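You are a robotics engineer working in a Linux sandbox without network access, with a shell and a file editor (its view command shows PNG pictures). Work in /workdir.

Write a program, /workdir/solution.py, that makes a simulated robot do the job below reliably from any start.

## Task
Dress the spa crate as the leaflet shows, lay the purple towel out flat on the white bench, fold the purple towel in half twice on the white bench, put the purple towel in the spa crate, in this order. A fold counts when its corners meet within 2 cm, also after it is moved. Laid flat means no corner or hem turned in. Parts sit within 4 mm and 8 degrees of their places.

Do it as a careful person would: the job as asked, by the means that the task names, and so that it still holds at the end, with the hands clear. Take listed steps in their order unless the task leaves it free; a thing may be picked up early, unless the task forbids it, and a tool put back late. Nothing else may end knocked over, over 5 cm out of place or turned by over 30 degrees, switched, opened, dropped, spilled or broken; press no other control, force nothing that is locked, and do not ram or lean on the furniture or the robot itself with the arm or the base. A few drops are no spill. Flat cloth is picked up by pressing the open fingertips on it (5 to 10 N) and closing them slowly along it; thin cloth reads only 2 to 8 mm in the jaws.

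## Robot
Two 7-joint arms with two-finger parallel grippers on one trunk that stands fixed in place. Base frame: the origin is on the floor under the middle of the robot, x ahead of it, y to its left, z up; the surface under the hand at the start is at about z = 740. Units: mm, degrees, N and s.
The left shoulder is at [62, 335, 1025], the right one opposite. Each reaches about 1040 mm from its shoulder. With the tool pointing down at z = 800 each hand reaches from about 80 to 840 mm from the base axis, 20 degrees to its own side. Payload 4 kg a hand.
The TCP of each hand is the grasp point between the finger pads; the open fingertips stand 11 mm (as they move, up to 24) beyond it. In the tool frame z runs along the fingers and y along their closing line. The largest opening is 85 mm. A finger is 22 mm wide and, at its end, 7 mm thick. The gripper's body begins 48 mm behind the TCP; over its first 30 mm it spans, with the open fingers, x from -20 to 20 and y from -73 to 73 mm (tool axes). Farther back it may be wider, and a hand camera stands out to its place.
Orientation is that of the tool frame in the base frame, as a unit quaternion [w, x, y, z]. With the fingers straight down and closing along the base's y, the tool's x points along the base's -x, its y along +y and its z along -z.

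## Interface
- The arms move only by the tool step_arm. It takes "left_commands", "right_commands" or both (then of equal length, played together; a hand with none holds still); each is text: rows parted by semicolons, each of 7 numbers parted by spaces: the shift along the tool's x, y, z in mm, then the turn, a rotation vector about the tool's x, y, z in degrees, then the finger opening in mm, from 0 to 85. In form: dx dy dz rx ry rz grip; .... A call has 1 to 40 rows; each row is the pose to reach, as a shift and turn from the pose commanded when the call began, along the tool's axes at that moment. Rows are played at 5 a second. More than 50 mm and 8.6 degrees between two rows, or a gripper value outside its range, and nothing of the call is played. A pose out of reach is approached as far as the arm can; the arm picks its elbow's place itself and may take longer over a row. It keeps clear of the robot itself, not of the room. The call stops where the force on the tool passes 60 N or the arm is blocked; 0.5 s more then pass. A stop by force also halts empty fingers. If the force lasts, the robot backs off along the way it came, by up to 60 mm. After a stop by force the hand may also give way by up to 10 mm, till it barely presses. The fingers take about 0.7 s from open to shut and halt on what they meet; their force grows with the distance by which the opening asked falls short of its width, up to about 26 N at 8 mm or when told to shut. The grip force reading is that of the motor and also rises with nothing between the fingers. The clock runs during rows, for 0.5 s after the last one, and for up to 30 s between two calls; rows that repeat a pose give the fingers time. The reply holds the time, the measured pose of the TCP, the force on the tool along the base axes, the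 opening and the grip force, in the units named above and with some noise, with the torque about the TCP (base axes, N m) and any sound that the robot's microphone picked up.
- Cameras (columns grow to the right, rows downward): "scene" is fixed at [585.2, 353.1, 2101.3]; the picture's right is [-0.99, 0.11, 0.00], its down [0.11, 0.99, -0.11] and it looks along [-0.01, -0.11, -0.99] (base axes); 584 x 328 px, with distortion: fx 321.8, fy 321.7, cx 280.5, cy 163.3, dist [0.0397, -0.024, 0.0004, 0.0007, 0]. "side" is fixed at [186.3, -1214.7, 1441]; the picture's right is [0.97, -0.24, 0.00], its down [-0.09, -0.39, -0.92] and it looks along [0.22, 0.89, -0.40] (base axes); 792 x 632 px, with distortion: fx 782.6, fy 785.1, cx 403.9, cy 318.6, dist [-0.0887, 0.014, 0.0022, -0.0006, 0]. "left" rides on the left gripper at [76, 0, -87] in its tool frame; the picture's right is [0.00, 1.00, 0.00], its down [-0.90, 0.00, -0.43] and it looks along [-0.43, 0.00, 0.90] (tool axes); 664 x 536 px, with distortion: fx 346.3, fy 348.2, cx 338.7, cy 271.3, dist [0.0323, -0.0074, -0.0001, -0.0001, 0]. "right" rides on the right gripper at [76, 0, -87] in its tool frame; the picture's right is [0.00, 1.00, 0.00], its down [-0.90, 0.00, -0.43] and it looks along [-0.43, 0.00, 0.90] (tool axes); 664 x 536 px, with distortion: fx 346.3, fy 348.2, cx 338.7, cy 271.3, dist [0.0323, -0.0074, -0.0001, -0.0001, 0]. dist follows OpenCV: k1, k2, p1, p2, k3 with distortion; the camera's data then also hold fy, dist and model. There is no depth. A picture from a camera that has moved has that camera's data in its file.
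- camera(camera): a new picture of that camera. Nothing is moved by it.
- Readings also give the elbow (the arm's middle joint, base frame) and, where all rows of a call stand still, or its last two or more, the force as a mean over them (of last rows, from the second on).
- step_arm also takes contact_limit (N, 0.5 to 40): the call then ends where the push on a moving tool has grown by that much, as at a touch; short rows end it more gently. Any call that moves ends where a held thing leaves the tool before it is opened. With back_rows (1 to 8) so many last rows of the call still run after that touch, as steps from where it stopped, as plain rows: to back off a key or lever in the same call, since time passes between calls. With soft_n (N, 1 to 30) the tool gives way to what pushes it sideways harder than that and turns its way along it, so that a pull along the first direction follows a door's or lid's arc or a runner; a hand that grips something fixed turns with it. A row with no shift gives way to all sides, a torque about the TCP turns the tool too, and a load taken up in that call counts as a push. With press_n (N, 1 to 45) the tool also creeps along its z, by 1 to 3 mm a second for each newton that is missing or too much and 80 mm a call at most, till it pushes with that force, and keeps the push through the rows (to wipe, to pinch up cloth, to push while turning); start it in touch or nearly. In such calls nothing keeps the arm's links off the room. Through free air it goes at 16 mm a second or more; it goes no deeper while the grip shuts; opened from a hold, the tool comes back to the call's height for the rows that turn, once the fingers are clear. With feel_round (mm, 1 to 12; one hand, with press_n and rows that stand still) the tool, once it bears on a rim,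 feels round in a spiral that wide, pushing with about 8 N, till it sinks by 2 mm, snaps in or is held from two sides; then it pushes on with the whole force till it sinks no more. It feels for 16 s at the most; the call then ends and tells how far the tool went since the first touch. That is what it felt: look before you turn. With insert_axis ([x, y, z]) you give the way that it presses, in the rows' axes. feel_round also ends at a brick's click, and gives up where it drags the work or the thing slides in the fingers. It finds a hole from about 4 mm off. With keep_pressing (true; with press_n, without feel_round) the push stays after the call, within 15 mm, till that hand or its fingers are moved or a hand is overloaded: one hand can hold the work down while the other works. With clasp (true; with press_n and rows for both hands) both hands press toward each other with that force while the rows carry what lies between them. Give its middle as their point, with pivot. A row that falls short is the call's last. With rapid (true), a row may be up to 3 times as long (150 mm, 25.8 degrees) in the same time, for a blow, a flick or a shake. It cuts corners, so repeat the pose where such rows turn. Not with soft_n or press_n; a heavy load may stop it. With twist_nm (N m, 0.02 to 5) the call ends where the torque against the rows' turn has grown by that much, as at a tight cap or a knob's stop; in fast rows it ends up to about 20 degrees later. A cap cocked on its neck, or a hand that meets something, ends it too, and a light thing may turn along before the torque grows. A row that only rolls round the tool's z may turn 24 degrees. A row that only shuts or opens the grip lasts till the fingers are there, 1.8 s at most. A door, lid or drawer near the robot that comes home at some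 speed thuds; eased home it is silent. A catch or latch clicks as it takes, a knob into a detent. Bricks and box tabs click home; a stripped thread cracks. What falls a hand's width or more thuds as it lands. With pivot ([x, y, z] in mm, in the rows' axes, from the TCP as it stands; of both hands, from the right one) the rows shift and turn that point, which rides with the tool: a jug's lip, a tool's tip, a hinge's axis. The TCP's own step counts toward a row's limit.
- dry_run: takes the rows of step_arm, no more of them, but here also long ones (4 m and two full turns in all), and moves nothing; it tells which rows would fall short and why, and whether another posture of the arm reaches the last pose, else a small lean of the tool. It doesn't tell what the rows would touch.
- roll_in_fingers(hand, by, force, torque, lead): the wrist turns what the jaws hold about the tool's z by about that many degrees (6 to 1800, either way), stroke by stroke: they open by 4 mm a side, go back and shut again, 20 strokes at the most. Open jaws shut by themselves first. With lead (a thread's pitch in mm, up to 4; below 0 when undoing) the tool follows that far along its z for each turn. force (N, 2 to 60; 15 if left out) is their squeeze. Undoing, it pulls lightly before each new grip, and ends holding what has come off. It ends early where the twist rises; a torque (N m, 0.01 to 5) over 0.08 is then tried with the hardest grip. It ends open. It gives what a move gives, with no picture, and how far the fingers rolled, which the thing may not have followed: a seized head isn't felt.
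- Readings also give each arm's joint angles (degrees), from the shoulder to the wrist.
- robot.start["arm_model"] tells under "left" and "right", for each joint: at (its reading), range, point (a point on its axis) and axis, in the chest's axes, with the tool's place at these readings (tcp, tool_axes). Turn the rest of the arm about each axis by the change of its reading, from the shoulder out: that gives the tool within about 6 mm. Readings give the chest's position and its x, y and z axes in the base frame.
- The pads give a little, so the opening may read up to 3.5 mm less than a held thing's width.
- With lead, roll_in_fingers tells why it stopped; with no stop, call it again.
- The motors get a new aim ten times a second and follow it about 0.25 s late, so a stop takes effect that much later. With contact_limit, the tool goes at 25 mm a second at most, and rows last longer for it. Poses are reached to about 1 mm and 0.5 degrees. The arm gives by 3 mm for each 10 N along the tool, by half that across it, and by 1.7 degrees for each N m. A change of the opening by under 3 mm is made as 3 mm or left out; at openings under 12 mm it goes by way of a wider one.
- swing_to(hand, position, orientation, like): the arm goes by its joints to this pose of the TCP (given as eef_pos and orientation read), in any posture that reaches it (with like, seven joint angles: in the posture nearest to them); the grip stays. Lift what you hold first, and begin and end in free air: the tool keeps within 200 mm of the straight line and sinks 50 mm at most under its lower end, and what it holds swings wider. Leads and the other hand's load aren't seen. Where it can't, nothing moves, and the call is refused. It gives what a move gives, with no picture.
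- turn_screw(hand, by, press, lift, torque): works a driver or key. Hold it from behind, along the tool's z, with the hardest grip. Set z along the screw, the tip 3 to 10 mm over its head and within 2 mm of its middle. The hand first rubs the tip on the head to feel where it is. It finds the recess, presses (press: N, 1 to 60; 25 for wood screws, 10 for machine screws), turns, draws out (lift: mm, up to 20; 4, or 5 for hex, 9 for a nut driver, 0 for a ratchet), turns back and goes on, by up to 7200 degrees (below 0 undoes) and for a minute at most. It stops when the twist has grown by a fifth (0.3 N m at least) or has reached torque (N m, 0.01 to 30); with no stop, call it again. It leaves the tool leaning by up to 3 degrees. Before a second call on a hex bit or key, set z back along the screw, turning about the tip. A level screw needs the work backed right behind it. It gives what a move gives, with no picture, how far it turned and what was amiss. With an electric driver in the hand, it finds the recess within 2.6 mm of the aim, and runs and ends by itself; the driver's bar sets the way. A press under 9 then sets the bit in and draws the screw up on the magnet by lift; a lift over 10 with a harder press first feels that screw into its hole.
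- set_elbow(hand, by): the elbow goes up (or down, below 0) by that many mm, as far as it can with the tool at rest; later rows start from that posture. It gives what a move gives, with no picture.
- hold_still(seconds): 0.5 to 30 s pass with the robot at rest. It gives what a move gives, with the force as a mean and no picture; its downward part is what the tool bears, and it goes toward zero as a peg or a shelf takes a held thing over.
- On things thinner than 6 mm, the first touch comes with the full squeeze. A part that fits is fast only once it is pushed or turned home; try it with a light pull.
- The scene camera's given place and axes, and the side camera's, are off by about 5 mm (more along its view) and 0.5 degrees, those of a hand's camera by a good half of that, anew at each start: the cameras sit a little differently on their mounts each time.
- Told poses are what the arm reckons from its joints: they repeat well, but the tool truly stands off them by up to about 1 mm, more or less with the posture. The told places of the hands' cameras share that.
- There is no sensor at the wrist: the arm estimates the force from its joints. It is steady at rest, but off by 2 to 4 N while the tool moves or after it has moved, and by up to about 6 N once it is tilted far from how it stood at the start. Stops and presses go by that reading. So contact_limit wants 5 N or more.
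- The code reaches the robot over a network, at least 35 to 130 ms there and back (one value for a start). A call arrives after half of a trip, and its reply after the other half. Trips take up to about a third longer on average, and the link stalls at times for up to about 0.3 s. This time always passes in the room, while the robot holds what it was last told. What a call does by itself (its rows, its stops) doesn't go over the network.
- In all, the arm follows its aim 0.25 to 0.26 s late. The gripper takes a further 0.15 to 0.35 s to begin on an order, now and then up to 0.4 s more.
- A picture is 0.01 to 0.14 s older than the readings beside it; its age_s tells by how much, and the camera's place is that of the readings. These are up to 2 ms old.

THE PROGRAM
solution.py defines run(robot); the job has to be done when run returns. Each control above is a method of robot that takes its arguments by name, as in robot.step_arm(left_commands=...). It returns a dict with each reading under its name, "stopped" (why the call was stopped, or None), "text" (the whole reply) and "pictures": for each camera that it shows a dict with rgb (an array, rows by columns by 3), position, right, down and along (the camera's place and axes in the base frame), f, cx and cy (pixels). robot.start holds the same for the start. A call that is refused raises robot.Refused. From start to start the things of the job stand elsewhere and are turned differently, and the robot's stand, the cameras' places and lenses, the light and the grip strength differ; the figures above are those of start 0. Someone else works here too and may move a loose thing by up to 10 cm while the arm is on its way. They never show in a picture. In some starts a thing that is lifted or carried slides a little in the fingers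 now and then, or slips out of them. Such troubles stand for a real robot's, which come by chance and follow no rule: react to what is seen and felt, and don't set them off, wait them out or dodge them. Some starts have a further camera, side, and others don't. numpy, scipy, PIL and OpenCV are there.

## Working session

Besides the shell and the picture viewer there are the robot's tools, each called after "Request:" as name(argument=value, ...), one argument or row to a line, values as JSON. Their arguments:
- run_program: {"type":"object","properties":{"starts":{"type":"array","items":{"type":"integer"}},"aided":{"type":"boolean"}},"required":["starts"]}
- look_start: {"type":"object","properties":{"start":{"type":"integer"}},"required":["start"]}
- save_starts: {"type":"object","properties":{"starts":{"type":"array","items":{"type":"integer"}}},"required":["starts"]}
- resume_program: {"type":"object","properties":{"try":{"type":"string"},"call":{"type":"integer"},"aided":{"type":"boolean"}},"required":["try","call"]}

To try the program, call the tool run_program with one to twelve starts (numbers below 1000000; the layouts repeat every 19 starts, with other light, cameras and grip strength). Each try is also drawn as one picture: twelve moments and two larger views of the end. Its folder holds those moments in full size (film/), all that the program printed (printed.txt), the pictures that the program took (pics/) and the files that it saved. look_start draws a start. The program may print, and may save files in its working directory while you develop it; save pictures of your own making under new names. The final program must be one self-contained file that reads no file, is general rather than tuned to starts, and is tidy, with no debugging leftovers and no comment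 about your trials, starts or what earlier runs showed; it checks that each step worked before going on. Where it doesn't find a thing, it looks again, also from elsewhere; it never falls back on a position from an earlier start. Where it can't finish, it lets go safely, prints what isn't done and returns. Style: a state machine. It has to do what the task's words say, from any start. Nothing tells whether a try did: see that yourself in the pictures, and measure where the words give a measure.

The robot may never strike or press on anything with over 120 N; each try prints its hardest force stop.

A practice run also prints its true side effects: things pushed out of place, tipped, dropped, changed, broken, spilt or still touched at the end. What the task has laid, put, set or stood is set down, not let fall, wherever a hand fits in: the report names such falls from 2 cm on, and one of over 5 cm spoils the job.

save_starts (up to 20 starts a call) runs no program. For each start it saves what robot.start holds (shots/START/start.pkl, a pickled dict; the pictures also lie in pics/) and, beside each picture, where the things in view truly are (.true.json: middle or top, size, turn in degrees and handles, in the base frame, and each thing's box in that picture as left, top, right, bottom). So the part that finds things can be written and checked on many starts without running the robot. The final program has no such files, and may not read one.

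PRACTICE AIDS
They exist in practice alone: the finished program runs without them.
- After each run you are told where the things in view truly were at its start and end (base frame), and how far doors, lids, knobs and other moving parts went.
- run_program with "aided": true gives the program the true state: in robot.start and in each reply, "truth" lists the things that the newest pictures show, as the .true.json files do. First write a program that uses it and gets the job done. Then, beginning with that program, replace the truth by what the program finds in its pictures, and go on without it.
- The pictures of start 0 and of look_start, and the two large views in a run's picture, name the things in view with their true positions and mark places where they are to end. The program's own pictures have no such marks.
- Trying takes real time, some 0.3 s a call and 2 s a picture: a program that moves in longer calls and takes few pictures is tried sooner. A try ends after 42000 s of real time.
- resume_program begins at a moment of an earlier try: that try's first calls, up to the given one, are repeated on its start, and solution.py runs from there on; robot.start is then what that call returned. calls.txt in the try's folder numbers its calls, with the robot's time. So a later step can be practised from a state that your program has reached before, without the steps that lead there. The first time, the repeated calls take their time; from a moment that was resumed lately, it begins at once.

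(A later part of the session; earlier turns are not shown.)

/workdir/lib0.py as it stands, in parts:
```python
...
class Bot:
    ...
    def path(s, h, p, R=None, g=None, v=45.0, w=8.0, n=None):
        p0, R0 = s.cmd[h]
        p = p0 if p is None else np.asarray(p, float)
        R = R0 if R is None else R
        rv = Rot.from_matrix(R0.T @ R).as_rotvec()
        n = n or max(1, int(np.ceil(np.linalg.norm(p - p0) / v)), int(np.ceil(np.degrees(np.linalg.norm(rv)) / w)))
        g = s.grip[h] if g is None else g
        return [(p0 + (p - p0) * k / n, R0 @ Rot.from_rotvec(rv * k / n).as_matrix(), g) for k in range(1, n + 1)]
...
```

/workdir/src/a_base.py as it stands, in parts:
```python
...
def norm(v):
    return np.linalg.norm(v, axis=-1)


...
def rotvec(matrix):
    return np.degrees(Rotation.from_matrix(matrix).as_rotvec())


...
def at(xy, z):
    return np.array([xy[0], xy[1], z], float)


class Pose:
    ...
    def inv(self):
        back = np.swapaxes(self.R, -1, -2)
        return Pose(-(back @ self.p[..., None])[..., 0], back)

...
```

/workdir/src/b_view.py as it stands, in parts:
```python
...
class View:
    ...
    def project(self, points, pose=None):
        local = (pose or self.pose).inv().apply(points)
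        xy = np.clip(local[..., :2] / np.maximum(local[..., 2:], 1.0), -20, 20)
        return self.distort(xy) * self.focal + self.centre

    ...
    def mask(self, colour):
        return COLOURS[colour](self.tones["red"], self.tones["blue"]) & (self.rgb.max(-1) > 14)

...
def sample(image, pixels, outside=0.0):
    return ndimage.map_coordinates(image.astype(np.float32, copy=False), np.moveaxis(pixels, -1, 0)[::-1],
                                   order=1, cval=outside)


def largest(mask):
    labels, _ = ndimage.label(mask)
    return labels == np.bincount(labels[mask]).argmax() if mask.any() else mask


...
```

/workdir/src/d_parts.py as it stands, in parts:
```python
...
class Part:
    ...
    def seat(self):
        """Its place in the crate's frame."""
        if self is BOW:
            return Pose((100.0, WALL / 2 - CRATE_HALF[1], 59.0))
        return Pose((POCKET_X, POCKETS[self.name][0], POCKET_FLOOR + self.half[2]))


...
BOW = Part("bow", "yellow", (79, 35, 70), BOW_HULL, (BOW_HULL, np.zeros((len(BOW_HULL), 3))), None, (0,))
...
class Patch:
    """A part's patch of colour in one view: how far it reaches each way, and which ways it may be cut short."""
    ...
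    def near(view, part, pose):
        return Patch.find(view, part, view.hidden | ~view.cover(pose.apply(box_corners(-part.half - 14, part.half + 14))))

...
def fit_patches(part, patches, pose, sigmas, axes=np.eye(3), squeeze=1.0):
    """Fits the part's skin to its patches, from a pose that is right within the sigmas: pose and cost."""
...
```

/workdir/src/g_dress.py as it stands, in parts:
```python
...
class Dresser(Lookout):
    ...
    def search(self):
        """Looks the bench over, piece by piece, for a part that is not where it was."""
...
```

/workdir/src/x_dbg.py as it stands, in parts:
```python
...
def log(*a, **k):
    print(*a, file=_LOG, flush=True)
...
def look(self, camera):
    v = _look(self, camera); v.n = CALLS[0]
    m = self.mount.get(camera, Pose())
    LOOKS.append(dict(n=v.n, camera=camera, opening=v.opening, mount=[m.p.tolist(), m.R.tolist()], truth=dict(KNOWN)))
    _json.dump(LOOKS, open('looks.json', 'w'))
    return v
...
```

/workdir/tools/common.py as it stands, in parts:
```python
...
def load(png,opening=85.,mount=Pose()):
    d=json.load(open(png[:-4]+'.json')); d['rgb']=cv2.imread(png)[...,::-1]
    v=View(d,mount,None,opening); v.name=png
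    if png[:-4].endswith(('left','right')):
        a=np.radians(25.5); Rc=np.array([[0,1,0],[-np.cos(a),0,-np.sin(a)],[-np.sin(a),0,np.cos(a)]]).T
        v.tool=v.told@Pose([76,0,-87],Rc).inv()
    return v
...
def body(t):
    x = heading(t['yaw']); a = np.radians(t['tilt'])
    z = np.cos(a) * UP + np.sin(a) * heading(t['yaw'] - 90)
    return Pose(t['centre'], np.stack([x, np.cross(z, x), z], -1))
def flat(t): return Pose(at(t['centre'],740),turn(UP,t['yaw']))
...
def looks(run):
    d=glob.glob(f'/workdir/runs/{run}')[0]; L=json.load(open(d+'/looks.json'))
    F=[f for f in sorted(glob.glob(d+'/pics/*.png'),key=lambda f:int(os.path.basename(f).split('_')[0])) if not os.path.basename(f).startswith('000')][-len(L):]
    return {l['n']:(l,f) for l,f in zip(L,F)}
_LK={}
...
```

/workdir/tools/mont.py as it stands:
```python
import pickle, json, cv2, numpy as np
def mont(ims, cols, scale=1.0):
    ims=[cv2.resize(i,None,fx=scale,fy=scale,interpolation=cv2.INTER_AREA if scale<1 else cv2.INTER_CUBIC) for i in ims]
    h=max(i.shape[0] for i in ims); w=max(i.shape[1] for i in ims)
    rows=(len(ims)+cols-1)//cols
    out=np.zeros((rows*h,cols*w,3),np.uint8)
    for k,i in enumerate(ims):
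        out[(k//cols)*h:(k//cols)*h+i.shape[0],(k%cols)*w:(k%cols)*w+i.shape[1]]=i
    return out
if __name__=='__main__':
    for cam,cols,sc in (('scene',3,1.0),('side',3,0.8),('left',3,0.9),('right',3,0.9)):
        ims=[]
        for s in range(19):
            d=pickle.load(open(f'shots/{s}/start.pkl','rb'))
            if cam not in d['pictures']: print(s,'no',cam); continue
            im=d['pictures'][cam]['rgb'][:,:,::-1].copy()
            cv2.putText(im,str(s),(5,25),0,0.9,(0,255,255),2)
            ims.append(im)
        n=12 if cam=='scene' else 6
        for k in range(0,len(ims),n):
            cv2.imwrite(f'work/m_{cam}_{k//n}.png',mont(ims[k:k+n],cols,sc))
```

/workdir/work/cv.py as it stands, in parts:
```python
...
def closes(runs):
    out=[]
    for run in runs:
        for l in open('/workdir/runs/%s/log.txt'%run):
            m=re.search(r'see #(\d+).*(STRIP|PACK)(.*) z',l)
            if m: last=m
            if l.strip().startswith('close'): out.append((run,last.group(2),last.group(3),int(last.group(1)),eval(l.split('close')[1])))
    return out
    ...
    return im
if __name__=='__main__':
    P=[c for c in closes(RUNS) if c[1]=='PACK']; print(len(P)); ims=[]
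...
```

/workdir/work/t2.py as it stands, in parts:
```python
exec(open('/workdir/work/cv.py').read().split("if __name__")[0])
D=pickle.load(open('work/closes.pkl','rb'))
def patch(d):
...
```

View /workdir/work/a.png

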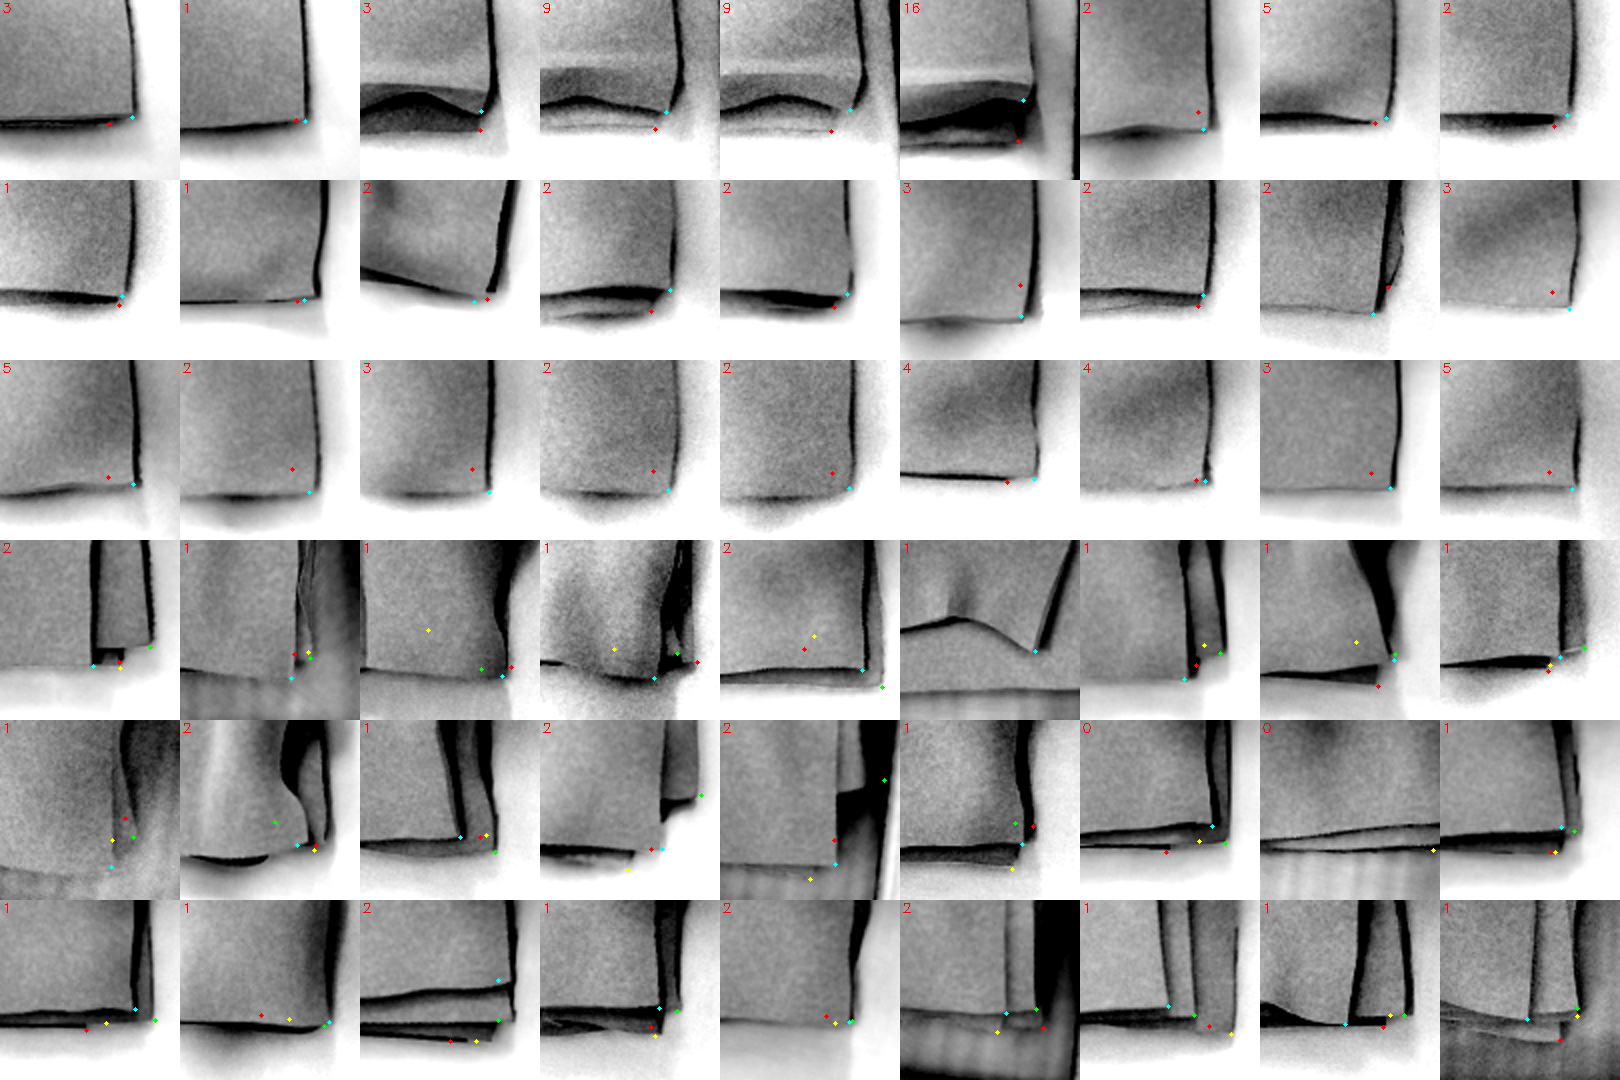

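```bash
cd /workdir && cat > work/t3.py <<'E'
exec(open('/workdir/work/cv.py').read().split("if __name__")[0])
D=pickle.load(open('work/closes.pkl','rb'))
if not os.path.exists('work/patches.pkl'):
    out=[]
    for run,n,kind,outs,k in D:
        v=look(run,n); c=at(k[0]*0.5+k[-1]*0.5,740+(12 if kind=='S' else 22))
        u=np.arange(-75.,45); P=c+u[:,None,None]*outs[0]+u[:,None]*outs[1]; px=v.project(P)
        out.append((sample(np.log(v.rgb.astype(np.float32).sum(-1)+12),px),sample(v.mask('purple'),px)>0.5,(k-c)@outs.T+75,k[:,2]-740,sample(v.hidden,px,1)>0.5))
    pickle.dump(out,open('work/patches.pkl','wb'))
PT=pickle.load(open('work/patches.pkl','rb'))
def top(light,purple,thr=0.017,kn=3.5,op=3):
    slope=norm(np.dstack([ndimage.gaussian_filter(light,s,order=o) for s,o in (((1,1.6),(1,0)),((1.6,1),(0,1)))]))
    smooth=purple&(slope<max(thr,kn*np.median(slope[purple])))
    smooth=cv2.morphologyEx(smooth.astype(np.uint8),cv2.MORPH_OPEN,np.ones((2*op+1,)*2,np.uint8))>0
    m=largest(smooth); pts=np.argwhere(m)
    if not len(pts): return np.zeros(2),m,np.zeros(2)
    def corner(pts):
        s=pts.sum(1); near=pts[s>s.max()-9]
        return np.percentile(near,90,axis=0)
    p=np.argwhere(largest(ndimage.binary_opening(purple))); tip=corner(pts)
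    o=np.array([p[(p[:,1-k]>tip[1-k]-25),k].max() for k in (0,1)])
    return tip+2,m,o
if __name__=='__main__':
  for args in eval(sys.argv[1]):
    E=np.array([top(p[0],p[1],*args)[0]-p[2][-1] for p in PT]); kind=np.array([d[2] for d in D]); ok=np.array([norm(p[2]-p[2][0]).max()<45 for p in PT])
    for k in 'SP':
        e=E[(kind==k)&ok]; r=norm(e-np.median(e,0)); print(args,k,len(e),'median',np.median(e,0),'r50/80/90/95',np.percentile(r,(50,80,90,95)),'>6:',(r>6).sum())
  ims=[]; r=norm(E-np.median(E,0))*ok
  for i in np.argsort(-r)[:27]:
    im,pm,k,z,h=PT[i]; t,m,o=top(im,pm,*args)
    g=np.clip((im-np.median(im[pm]))*300+140,0,255).astype(np.uint8); g=cv2.cvtColor(cv2.resize(g,None,fx=2,fy=2,interpolation=cv2.INTER_CUBIC),cv2.COLOR_GRAY2BGR)
    cv2.drawContours(g,cv2.findContours(cv2.resize(m.astype(np.uint8),None,fx=2,fy=2),cv2.RETR_EXTERNAL,cv2.CHAIN_APPROX_NONE)[0],-1,(0,160,0))
    for q,col in ((k[0],(0,0,255)),(k[-1],(255,255,0)),(t,(255,0,255))): cv2.circle(g,(int(2*q[1]+1),int(2*q[0]+1)),2,col,-1)
    cv2.putText(g,'%d %s z%.0f'%(i,D[i][2],z[-1]),(2,12),0,0.45,(0,0,255),1); ims.append(g[40:220,40:220] if 0 else g)
  cv2.imwrite('work/a.png',mont(ims[:21],7,0.9))
E
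python3 work/t3.py "[(0.012,2.5,3),(0.025,3.5,3),(0.03,4,2),(0.017,3.5,3)]"
```

```text
(0.012, 2.5, 3) S 168 median [-1.34  0.13] r50/80/90/95 [2.07 3.57 4.4  7.55] >6: 11
(0.012, 2.5, 3) P 84 median [ 0.11 -0.51] r50/80/90/95 [2.37 3.57 5.31 6.07] >6: 5
(0.025, 3.5, 3) S 168 median [-0.69  0.48] r50/80/90/95 [1.96 3.21 4.43 6.29] >6: 9
(0.025, 3.5, 3) P 84 median [ 0.45 -0.29] r50/80/90/95 [2.19 3.84 5.34 6.06] >6: 5
(0.03, 4, 2) S 168 median [-0.45  0.56] r50/80/90/95 [1.81 3.24 3.88 4.77] >6: 4
(0.03, 4, 2) P 84 median [ 0.54 -0.02] r50/80/90/95 [2.16 4.01 5.19 6.77] >6: 5
(0.017, 3.5, 3) S 168 median [-0.69  0.48] r50/80/90/95 [1.96 3.21 4.43 6.29] >6: 9
(0.017, 3.5, 3) P 84 median [ 0.45 -0.29] r50/80/90/95 [2.19 3.84 5.34 6.06] >6: 5
```

View /workdir/work/a.png

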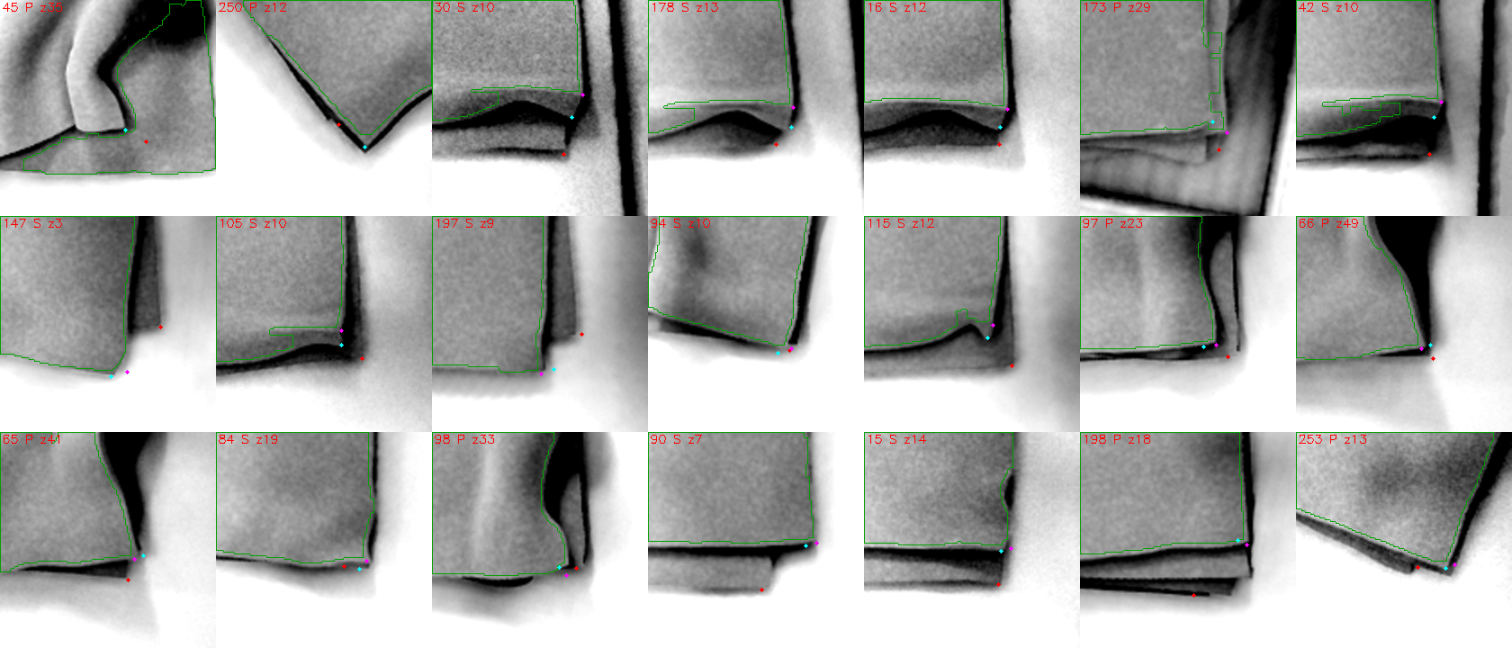

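```bash
cd /workdir && cat tools/bow; for s in 0 3 4 14 12 1; do echo "== $s"; awk '/^seat .* bow/{p=1} p' runs/018_start$s/log.txt | grep -v "elbow" | head -9 | cut -c1-190; grep "RESULT bow" runs/018_start$s/log.txt; done; grep -n "BOW" src/d_parts.py src/e_plan.py src/c_crate.py | head -30
```

```text
#!/bin/bash
r=$1; shift
for s in "$@"; do echo -n "$s: "; awk '/^inspect.*bow/{f=1} /^turn_to/{print; f=0} f' runs/${r}_start$s/log.txt | grep -E "^take|left the tool|^recover|^seat|^set_down|^put_back|BAD|snap|GiveUp:|touch|^check_part|^turn_to|blocked" | sed -E 's/^take #([0-9]+).* (l|r)[a-z]* merit.*seat (T|F).*lean ([0-9]+).*/#\1\2\3\4/; s/^recover.*/x/; s/.*left the tool.*, ([0-9.]+)\)/L\1/; s/^seat.*/SEAT/; s/^set_down.*/down/; s/^put_back.*/back/; s/.*BAD/B/; s/.*snap.*, ([0-9.]+)\], \[.*/snap\1/; s/.*touch.*, ([0-9.]+)\], \[.*/t\1/; s/.*GiveUp: //; s/^check_part.*/chk/; s/^turn_to_towel #[0-9]+ (t=[0-9]+).*/\1/; s/.*blocked.*/BLOCK/; s/ +/ /g' | uniq | tr '\n' ' '; grep "RESULT bow" runs/${r}_start$s/log.txt | cut -c11- | sed -E 's/ +/ /g'; done
== 0
seat #163 t=334 real=815 bow 
    follow #166 bow from err [ 1.4  1.3 -4.8] dz 2 dx 2 -> none
    #168 step_arm row 10 (right hand): touch by as much as w [] [] ('r', [540.9, 279.6, 808.2], [0.4, 0.6, 1.1], 78.7)
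    #171 step_arm row 10 (right hand): touch by as much as w [] [] ('r', [540.2, 278.5, 808.2], [-1.1, 0.4, 0.7], 78.7)
check_part #177 t=359 real=888 bow 
turn_to_towel #181 t=364 real=903  
  see #186 a0.277 box [166. 244.] doubt inf [] T 469,380,5 573,347,5 685,324,6 488,408,54 open 0.28 top 65
hang #186 t=372 real=925  
  pinch #190 ['l [661. 363.] c2@46 lean 0 m-1'] [(10, 6.5)] [0.0]
RESULT bow [1.5 0.6 2. ] tilt 0 yaw -1
== 3
seat #163 t=330 real=835 bow 
    follow #166 bow from err [ 3.4  0.  -0.6] dz 1 dx 1 -> err [2.5 0.2 1. ] dz 1 dx 1
check_part #171 t=345 real=879 bow 
inspect #181 t=369 real=940 bow 
    pose [186, 184] bow err [ 25.8   9.2 -39.9] dz 80 dx 12 False BAD
    pose [189, 186, 184] bow err [ 15.3  18.7 -38.9] dz 82 dx 179 False BAD
    pose [189, 186, 191] bow err [ 14.2  18.5 -38.9] dz 82 dx 180 False BAD
search #191 t=395 real=1005 bow 
    pose [195, 193] bow err [ 20.   12.9 -38.9] dz 82 dx 171 False BAD
RESULT bow [-1. -1.  2.] tilt 0 yaw 1
== 4
seat #253 t=522 real=1310 bow 
    follow #256 bow from err [ 4.7  1.2 -1.2] dz 1 dx 3 -> err [ 4.7  2.3 -1. ] dz 1 dx 3
check_part #261 t=538 real=1354 bow 
    crate [264] err [2.5 2.6] share 65/82
inspect #270 t=556 real=1399 bow 
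    pose [273, 275] bow err [ -6.3  16.3 -37.9] dz 80 dx 25 False BAD
    pose [277, 273, 275] bow err [-10.9  13.3 -36.9] dz 82 dx 177 False BAD
    pose [277, 279, 275] bow err [-22.2   5.3 -36.9] dz 82 dx 179 False BAD
search #279 t=583 real=1467 bow 
RESULT bow [2.8 0.2 0. ] tilt 0 yaw -1
== 14
seat #199 t=436 real=1129 bow 
    follow #202 bow from err [-3.1  0.9 -0.9] dz 2 dx 2 -> err [ 0.1 -1.   4.3] dz 2 dx 2
    #204 step_arm row 10 (right hand): touch by as much as w ['heard'] ['heard: snap'] ('r', [421.1, 62.7, 800.0], [-1.4, 5.2, 2.7], 78.7)
    #207 step_arm row 10 (right hand): touch by as much as w [] [] ('r', [422.4, 63.5, 800.3], [-2.8, 1.3, -0.7], 78.7)
    #210 step_arm row 9 (right hand): touch by as much as wa [] [] ('r', [419.4, 63.5, 800.2], [-1.4, 3.2, -1.3], 78.7)
    #213 step_arm row 10 (right hand): touch by as much as w [] [] ('r', [423.5, 61.5, 800.5], [-1.8, 3.9, -1.2], 78.7)
    #216 step_arm row 10 (right hand): touch by as much as w [] [] ('r', [418.1, 63.9, 800.3], [-1.6, 2.1, -1.8], 78.7)
    #219 step_arm row 9 (right hand): touch by as much as wa [] [] ('r', [425.4, 60.9, 800.7], [-2.3, 3.6, -0.4], 78.7)
    #222 step_arm row 10 (right hand): touch by as much as w [] [] ('r', [416.9, 64.6, 800.7], [-3.7, 0.2, -1.2], 78.7)
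RESULT bow [-6.5 -0.6 36. ] tilt 7 yaw 2
== 12
seat #244 t=497 real=1294 bow 
    follow #247 bow from err [ 2.7 -2.7 -2.3] dz 3 dx 1 -> err [ 1.1 -1.8  0.3] dz 3 dx 1
    #249 step_arm row 10 (right hand): touch by as much as w [] [] ('r', [630.0, 144.6, 809.6], [-1.4, 0.5, 1.1], 78.9)
    #252 step_arm row 10 (right hand): touch by as much as w [] [] ('r', [629.5, 145.7, 809.8], [-0.7, 0.0, 2.9], 78.9)
check_part #258 t=520 real=1370 bow 
turn_to_towel #262 t=526 real=1385  
  see #267 a0.259 box [158. 248.] doubt inf [] T 527,391,3 626,349,3 750,329,8 553,424,56 open 0.27 top 75
hang #267 t=534 real=1407  
  pinch #271 ['l [585. 482.] c3@66 lean 0 m-0'] [(12, 7.4)] [6.3]
RESULT bow [-1.3 -0.9  2. ] tilt 0 yaw -1
== 1
src/d_parts.py:20:        if self is BOW:
src/d_parts.py:21:            return [(axes, height) for tilt, height in BOW_RESTS for axes in yaws @ turn((1, 0, 0), tilt)]
src/d_parts.py:41:        if self is BOW:
src/d_parts.py:53:BOW_HULL = [(7, 7, -36), (-7, 7, -36), (6, -5, -35), (-8, -4, -35), (36, 8, -21), (-34, 11, -17),
src/d_parts.py:57:BOW_RESTS = (80, 13.0), (-82, 14.0)
src/d_parts.py:66:BOW = Part("bow", "yellow", (79, 35, 70), BOW_HULL, (BOW_HULL, np.zeros((len(BOW_HULL), 3))), None, (0,))
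src/d_parts.py:67:PARTS = (JAR, BOTTLE, CANDLE, SOAP, BOW)
src/d_parts.py:198:    if part is BOW:
src/d_parts.py:218:    if part is BOW:
src/e_plan.py:37:    if part is BOW:
src/e_plan.py:112:        if part is BOW:
src/e_plan.py:124:        if part is BOW:
src/e_plan.py:128:        ways = list(zip(tool.p[keep], tool.R[keep], width[keep], worth[keep], np.abs(lean[keep]) < (38 if part is BOW else 61)))
src/e_plan.py:187:    spins = (0.0,) if part is BOW else np.arange(0.0, 360, 30 if part.round else 180)
src/e_plan.py:199:    if part is BOW:
src/e_plan.py:200:        tilt, height = BOW_RESTS[int(up[1] < 0)]awk: fatal: cannot open file `runs/018_start1/log.txt' for reading: No such file or directory
grep: runs/018_start1/log.txt: No such file or directory
```

```bash
cd /workdir && for d in runs/018_start* runs/017_start*; do echo -n "$(basename $d): snaps $(grep -c snap $d/log.txt) "; grep "RESULT bow" $d/log.txt | cut -c11-; echo; done 2>/dev/null | grep "\[" | head -24; sed -n 95,226p src/d_parts.py
```

```text
018_start0: snaps 0  [1.5 0.6 2. ] tilt 0 yaw -1
018_start12: snaps 0  [-1.3 -0.9  2. ] tilt 0 yaw -1
018_start13: snaps 1  [-1.3 -0.9  0. ] tilt 0 yaw -1
018_start14: snaps 1  [-6.5 -0.6 36. ] tilt 7 yaw 2
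018_start15: snaps 0  [0.7 0.5 2. ] tilt 0 yaw 0
018_start16: snaps 1  [0.9 0.9 0. ] tilt 0 yaw 0
018_start17: snaps 0  [1. 0. 2.] tilt 0 yaw -1
018_start18: snaps 0  [ 0.3 -0.3  2. ] tilt 0 yaw 0
018_start2: snaps 1  [-0.4 -0.5  0. ] tilt 0 yaw -2
018_start3: snaps 0  [-1. -1.  2.] tilt 0 yaw 1
018_start4: snaps 0  [2.8 0.2 0. ] tilt 0 yaw -1
018_start7: snaps 1  [1.5 0.4 0. ] tilt 0 yaw -1
017_start0: snaps 0  [-471.4   -0.7  -38. ] tilt 80 yaw 52
017_start1: snaps 1  [ 0.1 -1.2  0. ] tilt 0 yaw 0
017_start10: snaps 0  [-391.  197.  -38.] tilt 80 yaw -38
017_start11: snaps 0  [-90.9 361.9 -38. ] tilt 80 yaw 2
017_start2: snaps 0  [241.6  53.9 -46. ] tilt 80 yaw -179
017_start3: snaps 0  [-308.  329.  -38.] tilt 80 yaw 125
017_start4: snaps 0  [268.9  91.1 -46. ] tilt 80 yaw -3
017_start5: snaps 0  [ 87.4 470.7 -45. ] tilt 82 yaw -177
017_start6: snaps 0  [-271.1 -165.   -46. ] tilt 80 yaw -28
017_start7: snaps 0  [-30.8 522.4 -40. ] tilt 88 yaw 57
017_start8: snaps 0  [180.1 426.3 -46. ] tilt 80 yaw -51
017_start9: snaps 0  [-90.1 407.6 -38. ] tilt 80 yaw 82
    @staticmethod
    def near(view, part, pose):
        return Patch.find(view, part, view.hidden | ~view.cover(pose.apply(box_corners(-part.half - 14, part.half + 14))))

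    def lies_on(self, part, pose):
        """Whether the patch keeps within the part's skin at that pose."""
        margin = max(2, 2.5 / self.view.pixel_size(pose.p))
        return self.view.cover(pose.apply(part.skin[0]), margin)[self.mask].mean() > 0.95

    def misfit(self, whole, plain):
        """How far the patch reaches beyond the whole skin, or falls short of what should show plainly, each way."""
        size = self.view.pixel_size(whole.reshape(-1, 3).mean(0))
        spare, short = ((self.view.project(points) @ WAYS[:, :2].T).max(-2, initial=-1e4) - self.reach
                        for points in (whole, plain))
        misfit = np.minimum(spare, 0) + (0.7 * np.maximum(short, 0) + 0.1 * np.clip(spare, 0, 4 / size)) * ~self.cut
        return misfit * size / np.hypot(0.5, 0.7 * size)


def fit_patches(part, patches, pose, sigmas, axes=np.eye(3), squeeze=1.0):
    """Fits the part's skin to its patches, from a pose that is right within the sigmas: pose and cost."""
    scale, near = np.array([squeeze, 1, 1]), pose
    for _ in range(2):
        plain = [part.plain(near.inv().apply(patch.view.pose.p)) * scale for patch in patches]

        def residuals(x):
            trial = pose.nudged(x, axes)
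            return np.hstack([patch.misfit(trial.apply(part.skin[0] * scale), trial.apply(points))
                              for patch, points in zip(patches, plain)]) / 1.5

        change, cost = fit(residuals, sigmas, (30, 15, 8, 4, 2, 1, 1))
        near = pose.nudged(change, axes)
    return near, cost / len(patches)


def outline(view, hull, pose):
    """Points along the outline of a hull, some pixels apart, and the outline's normals in the picture."""
    pixels = view.project(pose.apply(hull))
    order = cv2.convexHull(pixels.astype(np.float32), returnPoints=False)[:, 0]
    order = np.append(order, order[0])
    length = np.append(0, np.cumsum(norm(np.diff(pixels[order], axis=0))))
    marks = (np.arange(48) + 0.5) / 48 * length[-1]
    points = np.stack([np.interp(marks, length, hull[order, k]) for k in range(3)], -1)
    along = unit(np.diff(pixels[order], axis=0))[np.searchsorted(length, marks) - 1]
    return points, along[:, ::-1] * [1, -1]


def fit_outline(part, views, pose, sigmas, axes=np.eye(3)):
    """Fits the part's outline to the edges near it: the pose, and the share of the outline that has an edge."""
    near = pose
    for reach in (5, 2.5, 1.2):
        matches, shown = [], 0
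        for view in views:
            points, normals = outline(view, part.hull, near)
            pixels, size = view.project(near.apply(points)), view.pixel_size(near.p)
            covered = view.hidden
            if part is BOTTLE:
                covered = covered | view.cover(near.apply(rims((13, 36, 0), (13, 55, 0))[0]), 1)
            found, good = view.steps(pixels, normals, max(2.0, reach / size), covered)
            matches.append((view, points[good], found[good], normals[good], np.hypot(0.7, 0.4 / size)))
            shown += (sample(covered, pixels, 1) < 0.1).sum()

        def residuals(x):
            return np.hstack([((view.project(pose.nudged(x, axes).apply(points)) - found) * normals).sum(-1) / noise
                              for view, points, found, normals, noise in matches])

        change, _ = fit(residuals, sigmas, (12, 6, 3, 2, 1, 1))
        near = pose.nudged(change, axes)
    return near, (np.abs(residuals(change[None])) < 1.5).sum() / max(shown, 20)


def band_share(part, pose, views):
    """How plainly the white band shows where this pose puts it."""
    share = 0.0
    for view in views:
        eye = pose.inv().apply(view.pose.p)
        if part.round:
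            points = part.half[0] * heading(bearing(eye) + np.linspace(-45, 45, 25))
        elif abs(eye[1]) > 0.4 * norm(eye):
            points = lattice(np.linspace(-21, 21, 25), [np.sign(eye[1]) * part.half[1]], 0)
        else:
            continue
        pixels = view.project(pose.apply(points + (part.band + np.arange(-2.0, 2.1))[:, None, None] * UP))
        depth = np.hypot(view.tones["red"], view.tones["blue"])
        pale = np.clip(1 - sample(depth, pixels, 9) / np.median(depth[view.mask(part.colour)]), 0, 1)
        share += (pale * (sample(view.hidden, pixels, 1) < 0.1)).mean(-1).max() / view.pixel_size(pose.p)
    return share


def notch_share(pose, patches):
    """How much yellow lies in the two notches beside the bow's clip."""
    notches = pose.apply([(x, 4, z) for x in (-21, -15, 15, 21) for z in (-31, -25)])
    return np.mean([sample(patch.mask, patch.view.project(notches)) for patch in patches])


def pose_part(part, patches):
    """The resting pose that explains the patches and the outline best, and whether it explains them well."""
    views, level = [patch.view for patch in patches], (0.2, 0.2)
    place = max(patches, key=lambda patch: patch.area).place
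    fits = []
    for axes, height in part.rests():
        pose, cost = fit_patches(part, patches, Pose(at(place, BENCH_Z + 4 + height), axes), (200, 200, 4, *level, 30))
        surface = min((0, BOARD_TOP), key=lambda z: abs(BENCH_Z + z + height - pose.p[2]))
        fits.append((pose.at_height(BENCH_Z + surface + height), cost))
    if part is BOW:
        pose, cost = min(fits, key=lambda found: found[1] + 40 * notch_share(found[0], patches) - 2 * found[0].R[2, 1])
        return fit_patches(part, patches, pose, (5, 5, 0.2, *level, 5))[0], cost < 45
    fits = [(*found, (5, 5, 0.3, *level, 5)) for found in fits[:1] + sorted(fits[1:], key=lambda found: found[1])[:3]]
    if len(patches) > 1:
        pose, cost = fit_patches(part, patches, min(fits, key=lambda found: found[1])[0], (30, 30, 15, 12, 12, 30))
        fits.append((pose, cost + 12, (5, 5, 3, 3, 3, 5)))
    options = []
    for pose, cost, sigmas in fits:
        if abs(pose.R[2, 2]) < 0.7:
            pose = max(pose, part.flipped(pose), key=lambda option: band_share(part, option, views))
        pose, share = fit_outline(part, views, pose, sigmas)
        options.append((cost + 50 * (1 - share), pose))
    cost, pose = min(options, key=lambda option: option[0])
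    return pose, cost < 50


def follow_part(part, view, pose, sigmas, axes=np.eye(3), squeeze=1.0):
    """The part's pose from one more view, given how it may have moved; None unless the view bears it out."""
    patch = Patch.near(view, part, pose)
    if part is BOW:
        pose, cost = fit_patches(part, [patch], pose, sigmas, axes, squeeze) if patch else (None, np.inf)
        return pose if cost < 30 else None
    starts = [pose] + ([fit_patches(part, [patch], pose, np.multiply(sigmas, 3), axes)[0]] if patch else [])
    for start in starts:
        found, share = fit_outline(part, [view], start, sigmas, axes)
        if share > 0.55 and (patch is None or patch.lies_on(part, found)):
            return found
    return None
```

```bash
cd /workdir && cat > work/t4.py <<'E'
exec(open('/workdir/tools/common.py').read())
import re
for s in (0,2,3,4,7,12,13,15,16,17,18):
    run='018_start%d'%s; L=open('runs/%s/log.txt'%run).read(); m=re.search(r'check_part #(\d+) .* bow.*\n(?:  .*\n)*\w+ #(\d+)',L)
    a,b=map(int,m.groups()); look(run,sorted(looks(run))[0]); ns=[n for n in sorted(_LK[run]) if a<n<=b]; vs=[look(run,n) for n in ns if _LK[run][n][0]['camera']!='scene']
    T=vs[-1].truth; seat=flat(T['spa crate'])@BOW.seat(); out=[]
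    for pair in zip(vs,vs[1:]):
        patches=[p for p in (Patch.near(v,BOW,seat) for v in pair) if p]
        if not patches: out.append('none'); continue
        seen,cost=fit_patches(BOW,patches,seat,(3,2,3,4,4,3)); d=seat.inv()@seen
        out.append('%d c%.0f %s r%.0f'%(len(patches),cost,d.p.round(),norm(rotvec(d.R))))
    print(s,(seat.inv()@body(T['yellow clip bow'])).p.round(),*out)
E
python3 work/t4.py
```

```text
0 [2. 1. 2.] 2 c11 [3. 2. 0.] r5
2 [-0. -1.  0.] 2 c22 [-3. -2. -1.] r7
3 [-1. -1.  2.] 2 c15 [-0. -0.  4.] r4 2 c31 [-0. -1.  4.] r4 2 c30 [-1. -2.  3.] r5
4 [3. 0. 0.] 2 c31 [ 3.  4. -4.] r5 2 c36 [ 2.  0. -2.] r6 2 c28 [ 3. -2.  0.] r6
7 [-0. -1.  0.] 2 c16 [0. 0. 3.] r3
12 [-1. -1.  2.] 2 c20 [ 0. -1.  2.] r4
13 [ 1. -0.  0.] 2 c9 [1. 0. 1.] r1
15 [1. 1. 2.] 2 c11 [1. 1. 4.] r3
16 [1. 1. 0.] 2 c20 [ 2. -0.  0.] r3
17 [1. 0. 2.] 2 c14 [ 1. -0.  2.] r3
18 [ 0. -0.  2.] 2 c21 [-1. -0.  2.] r5
```

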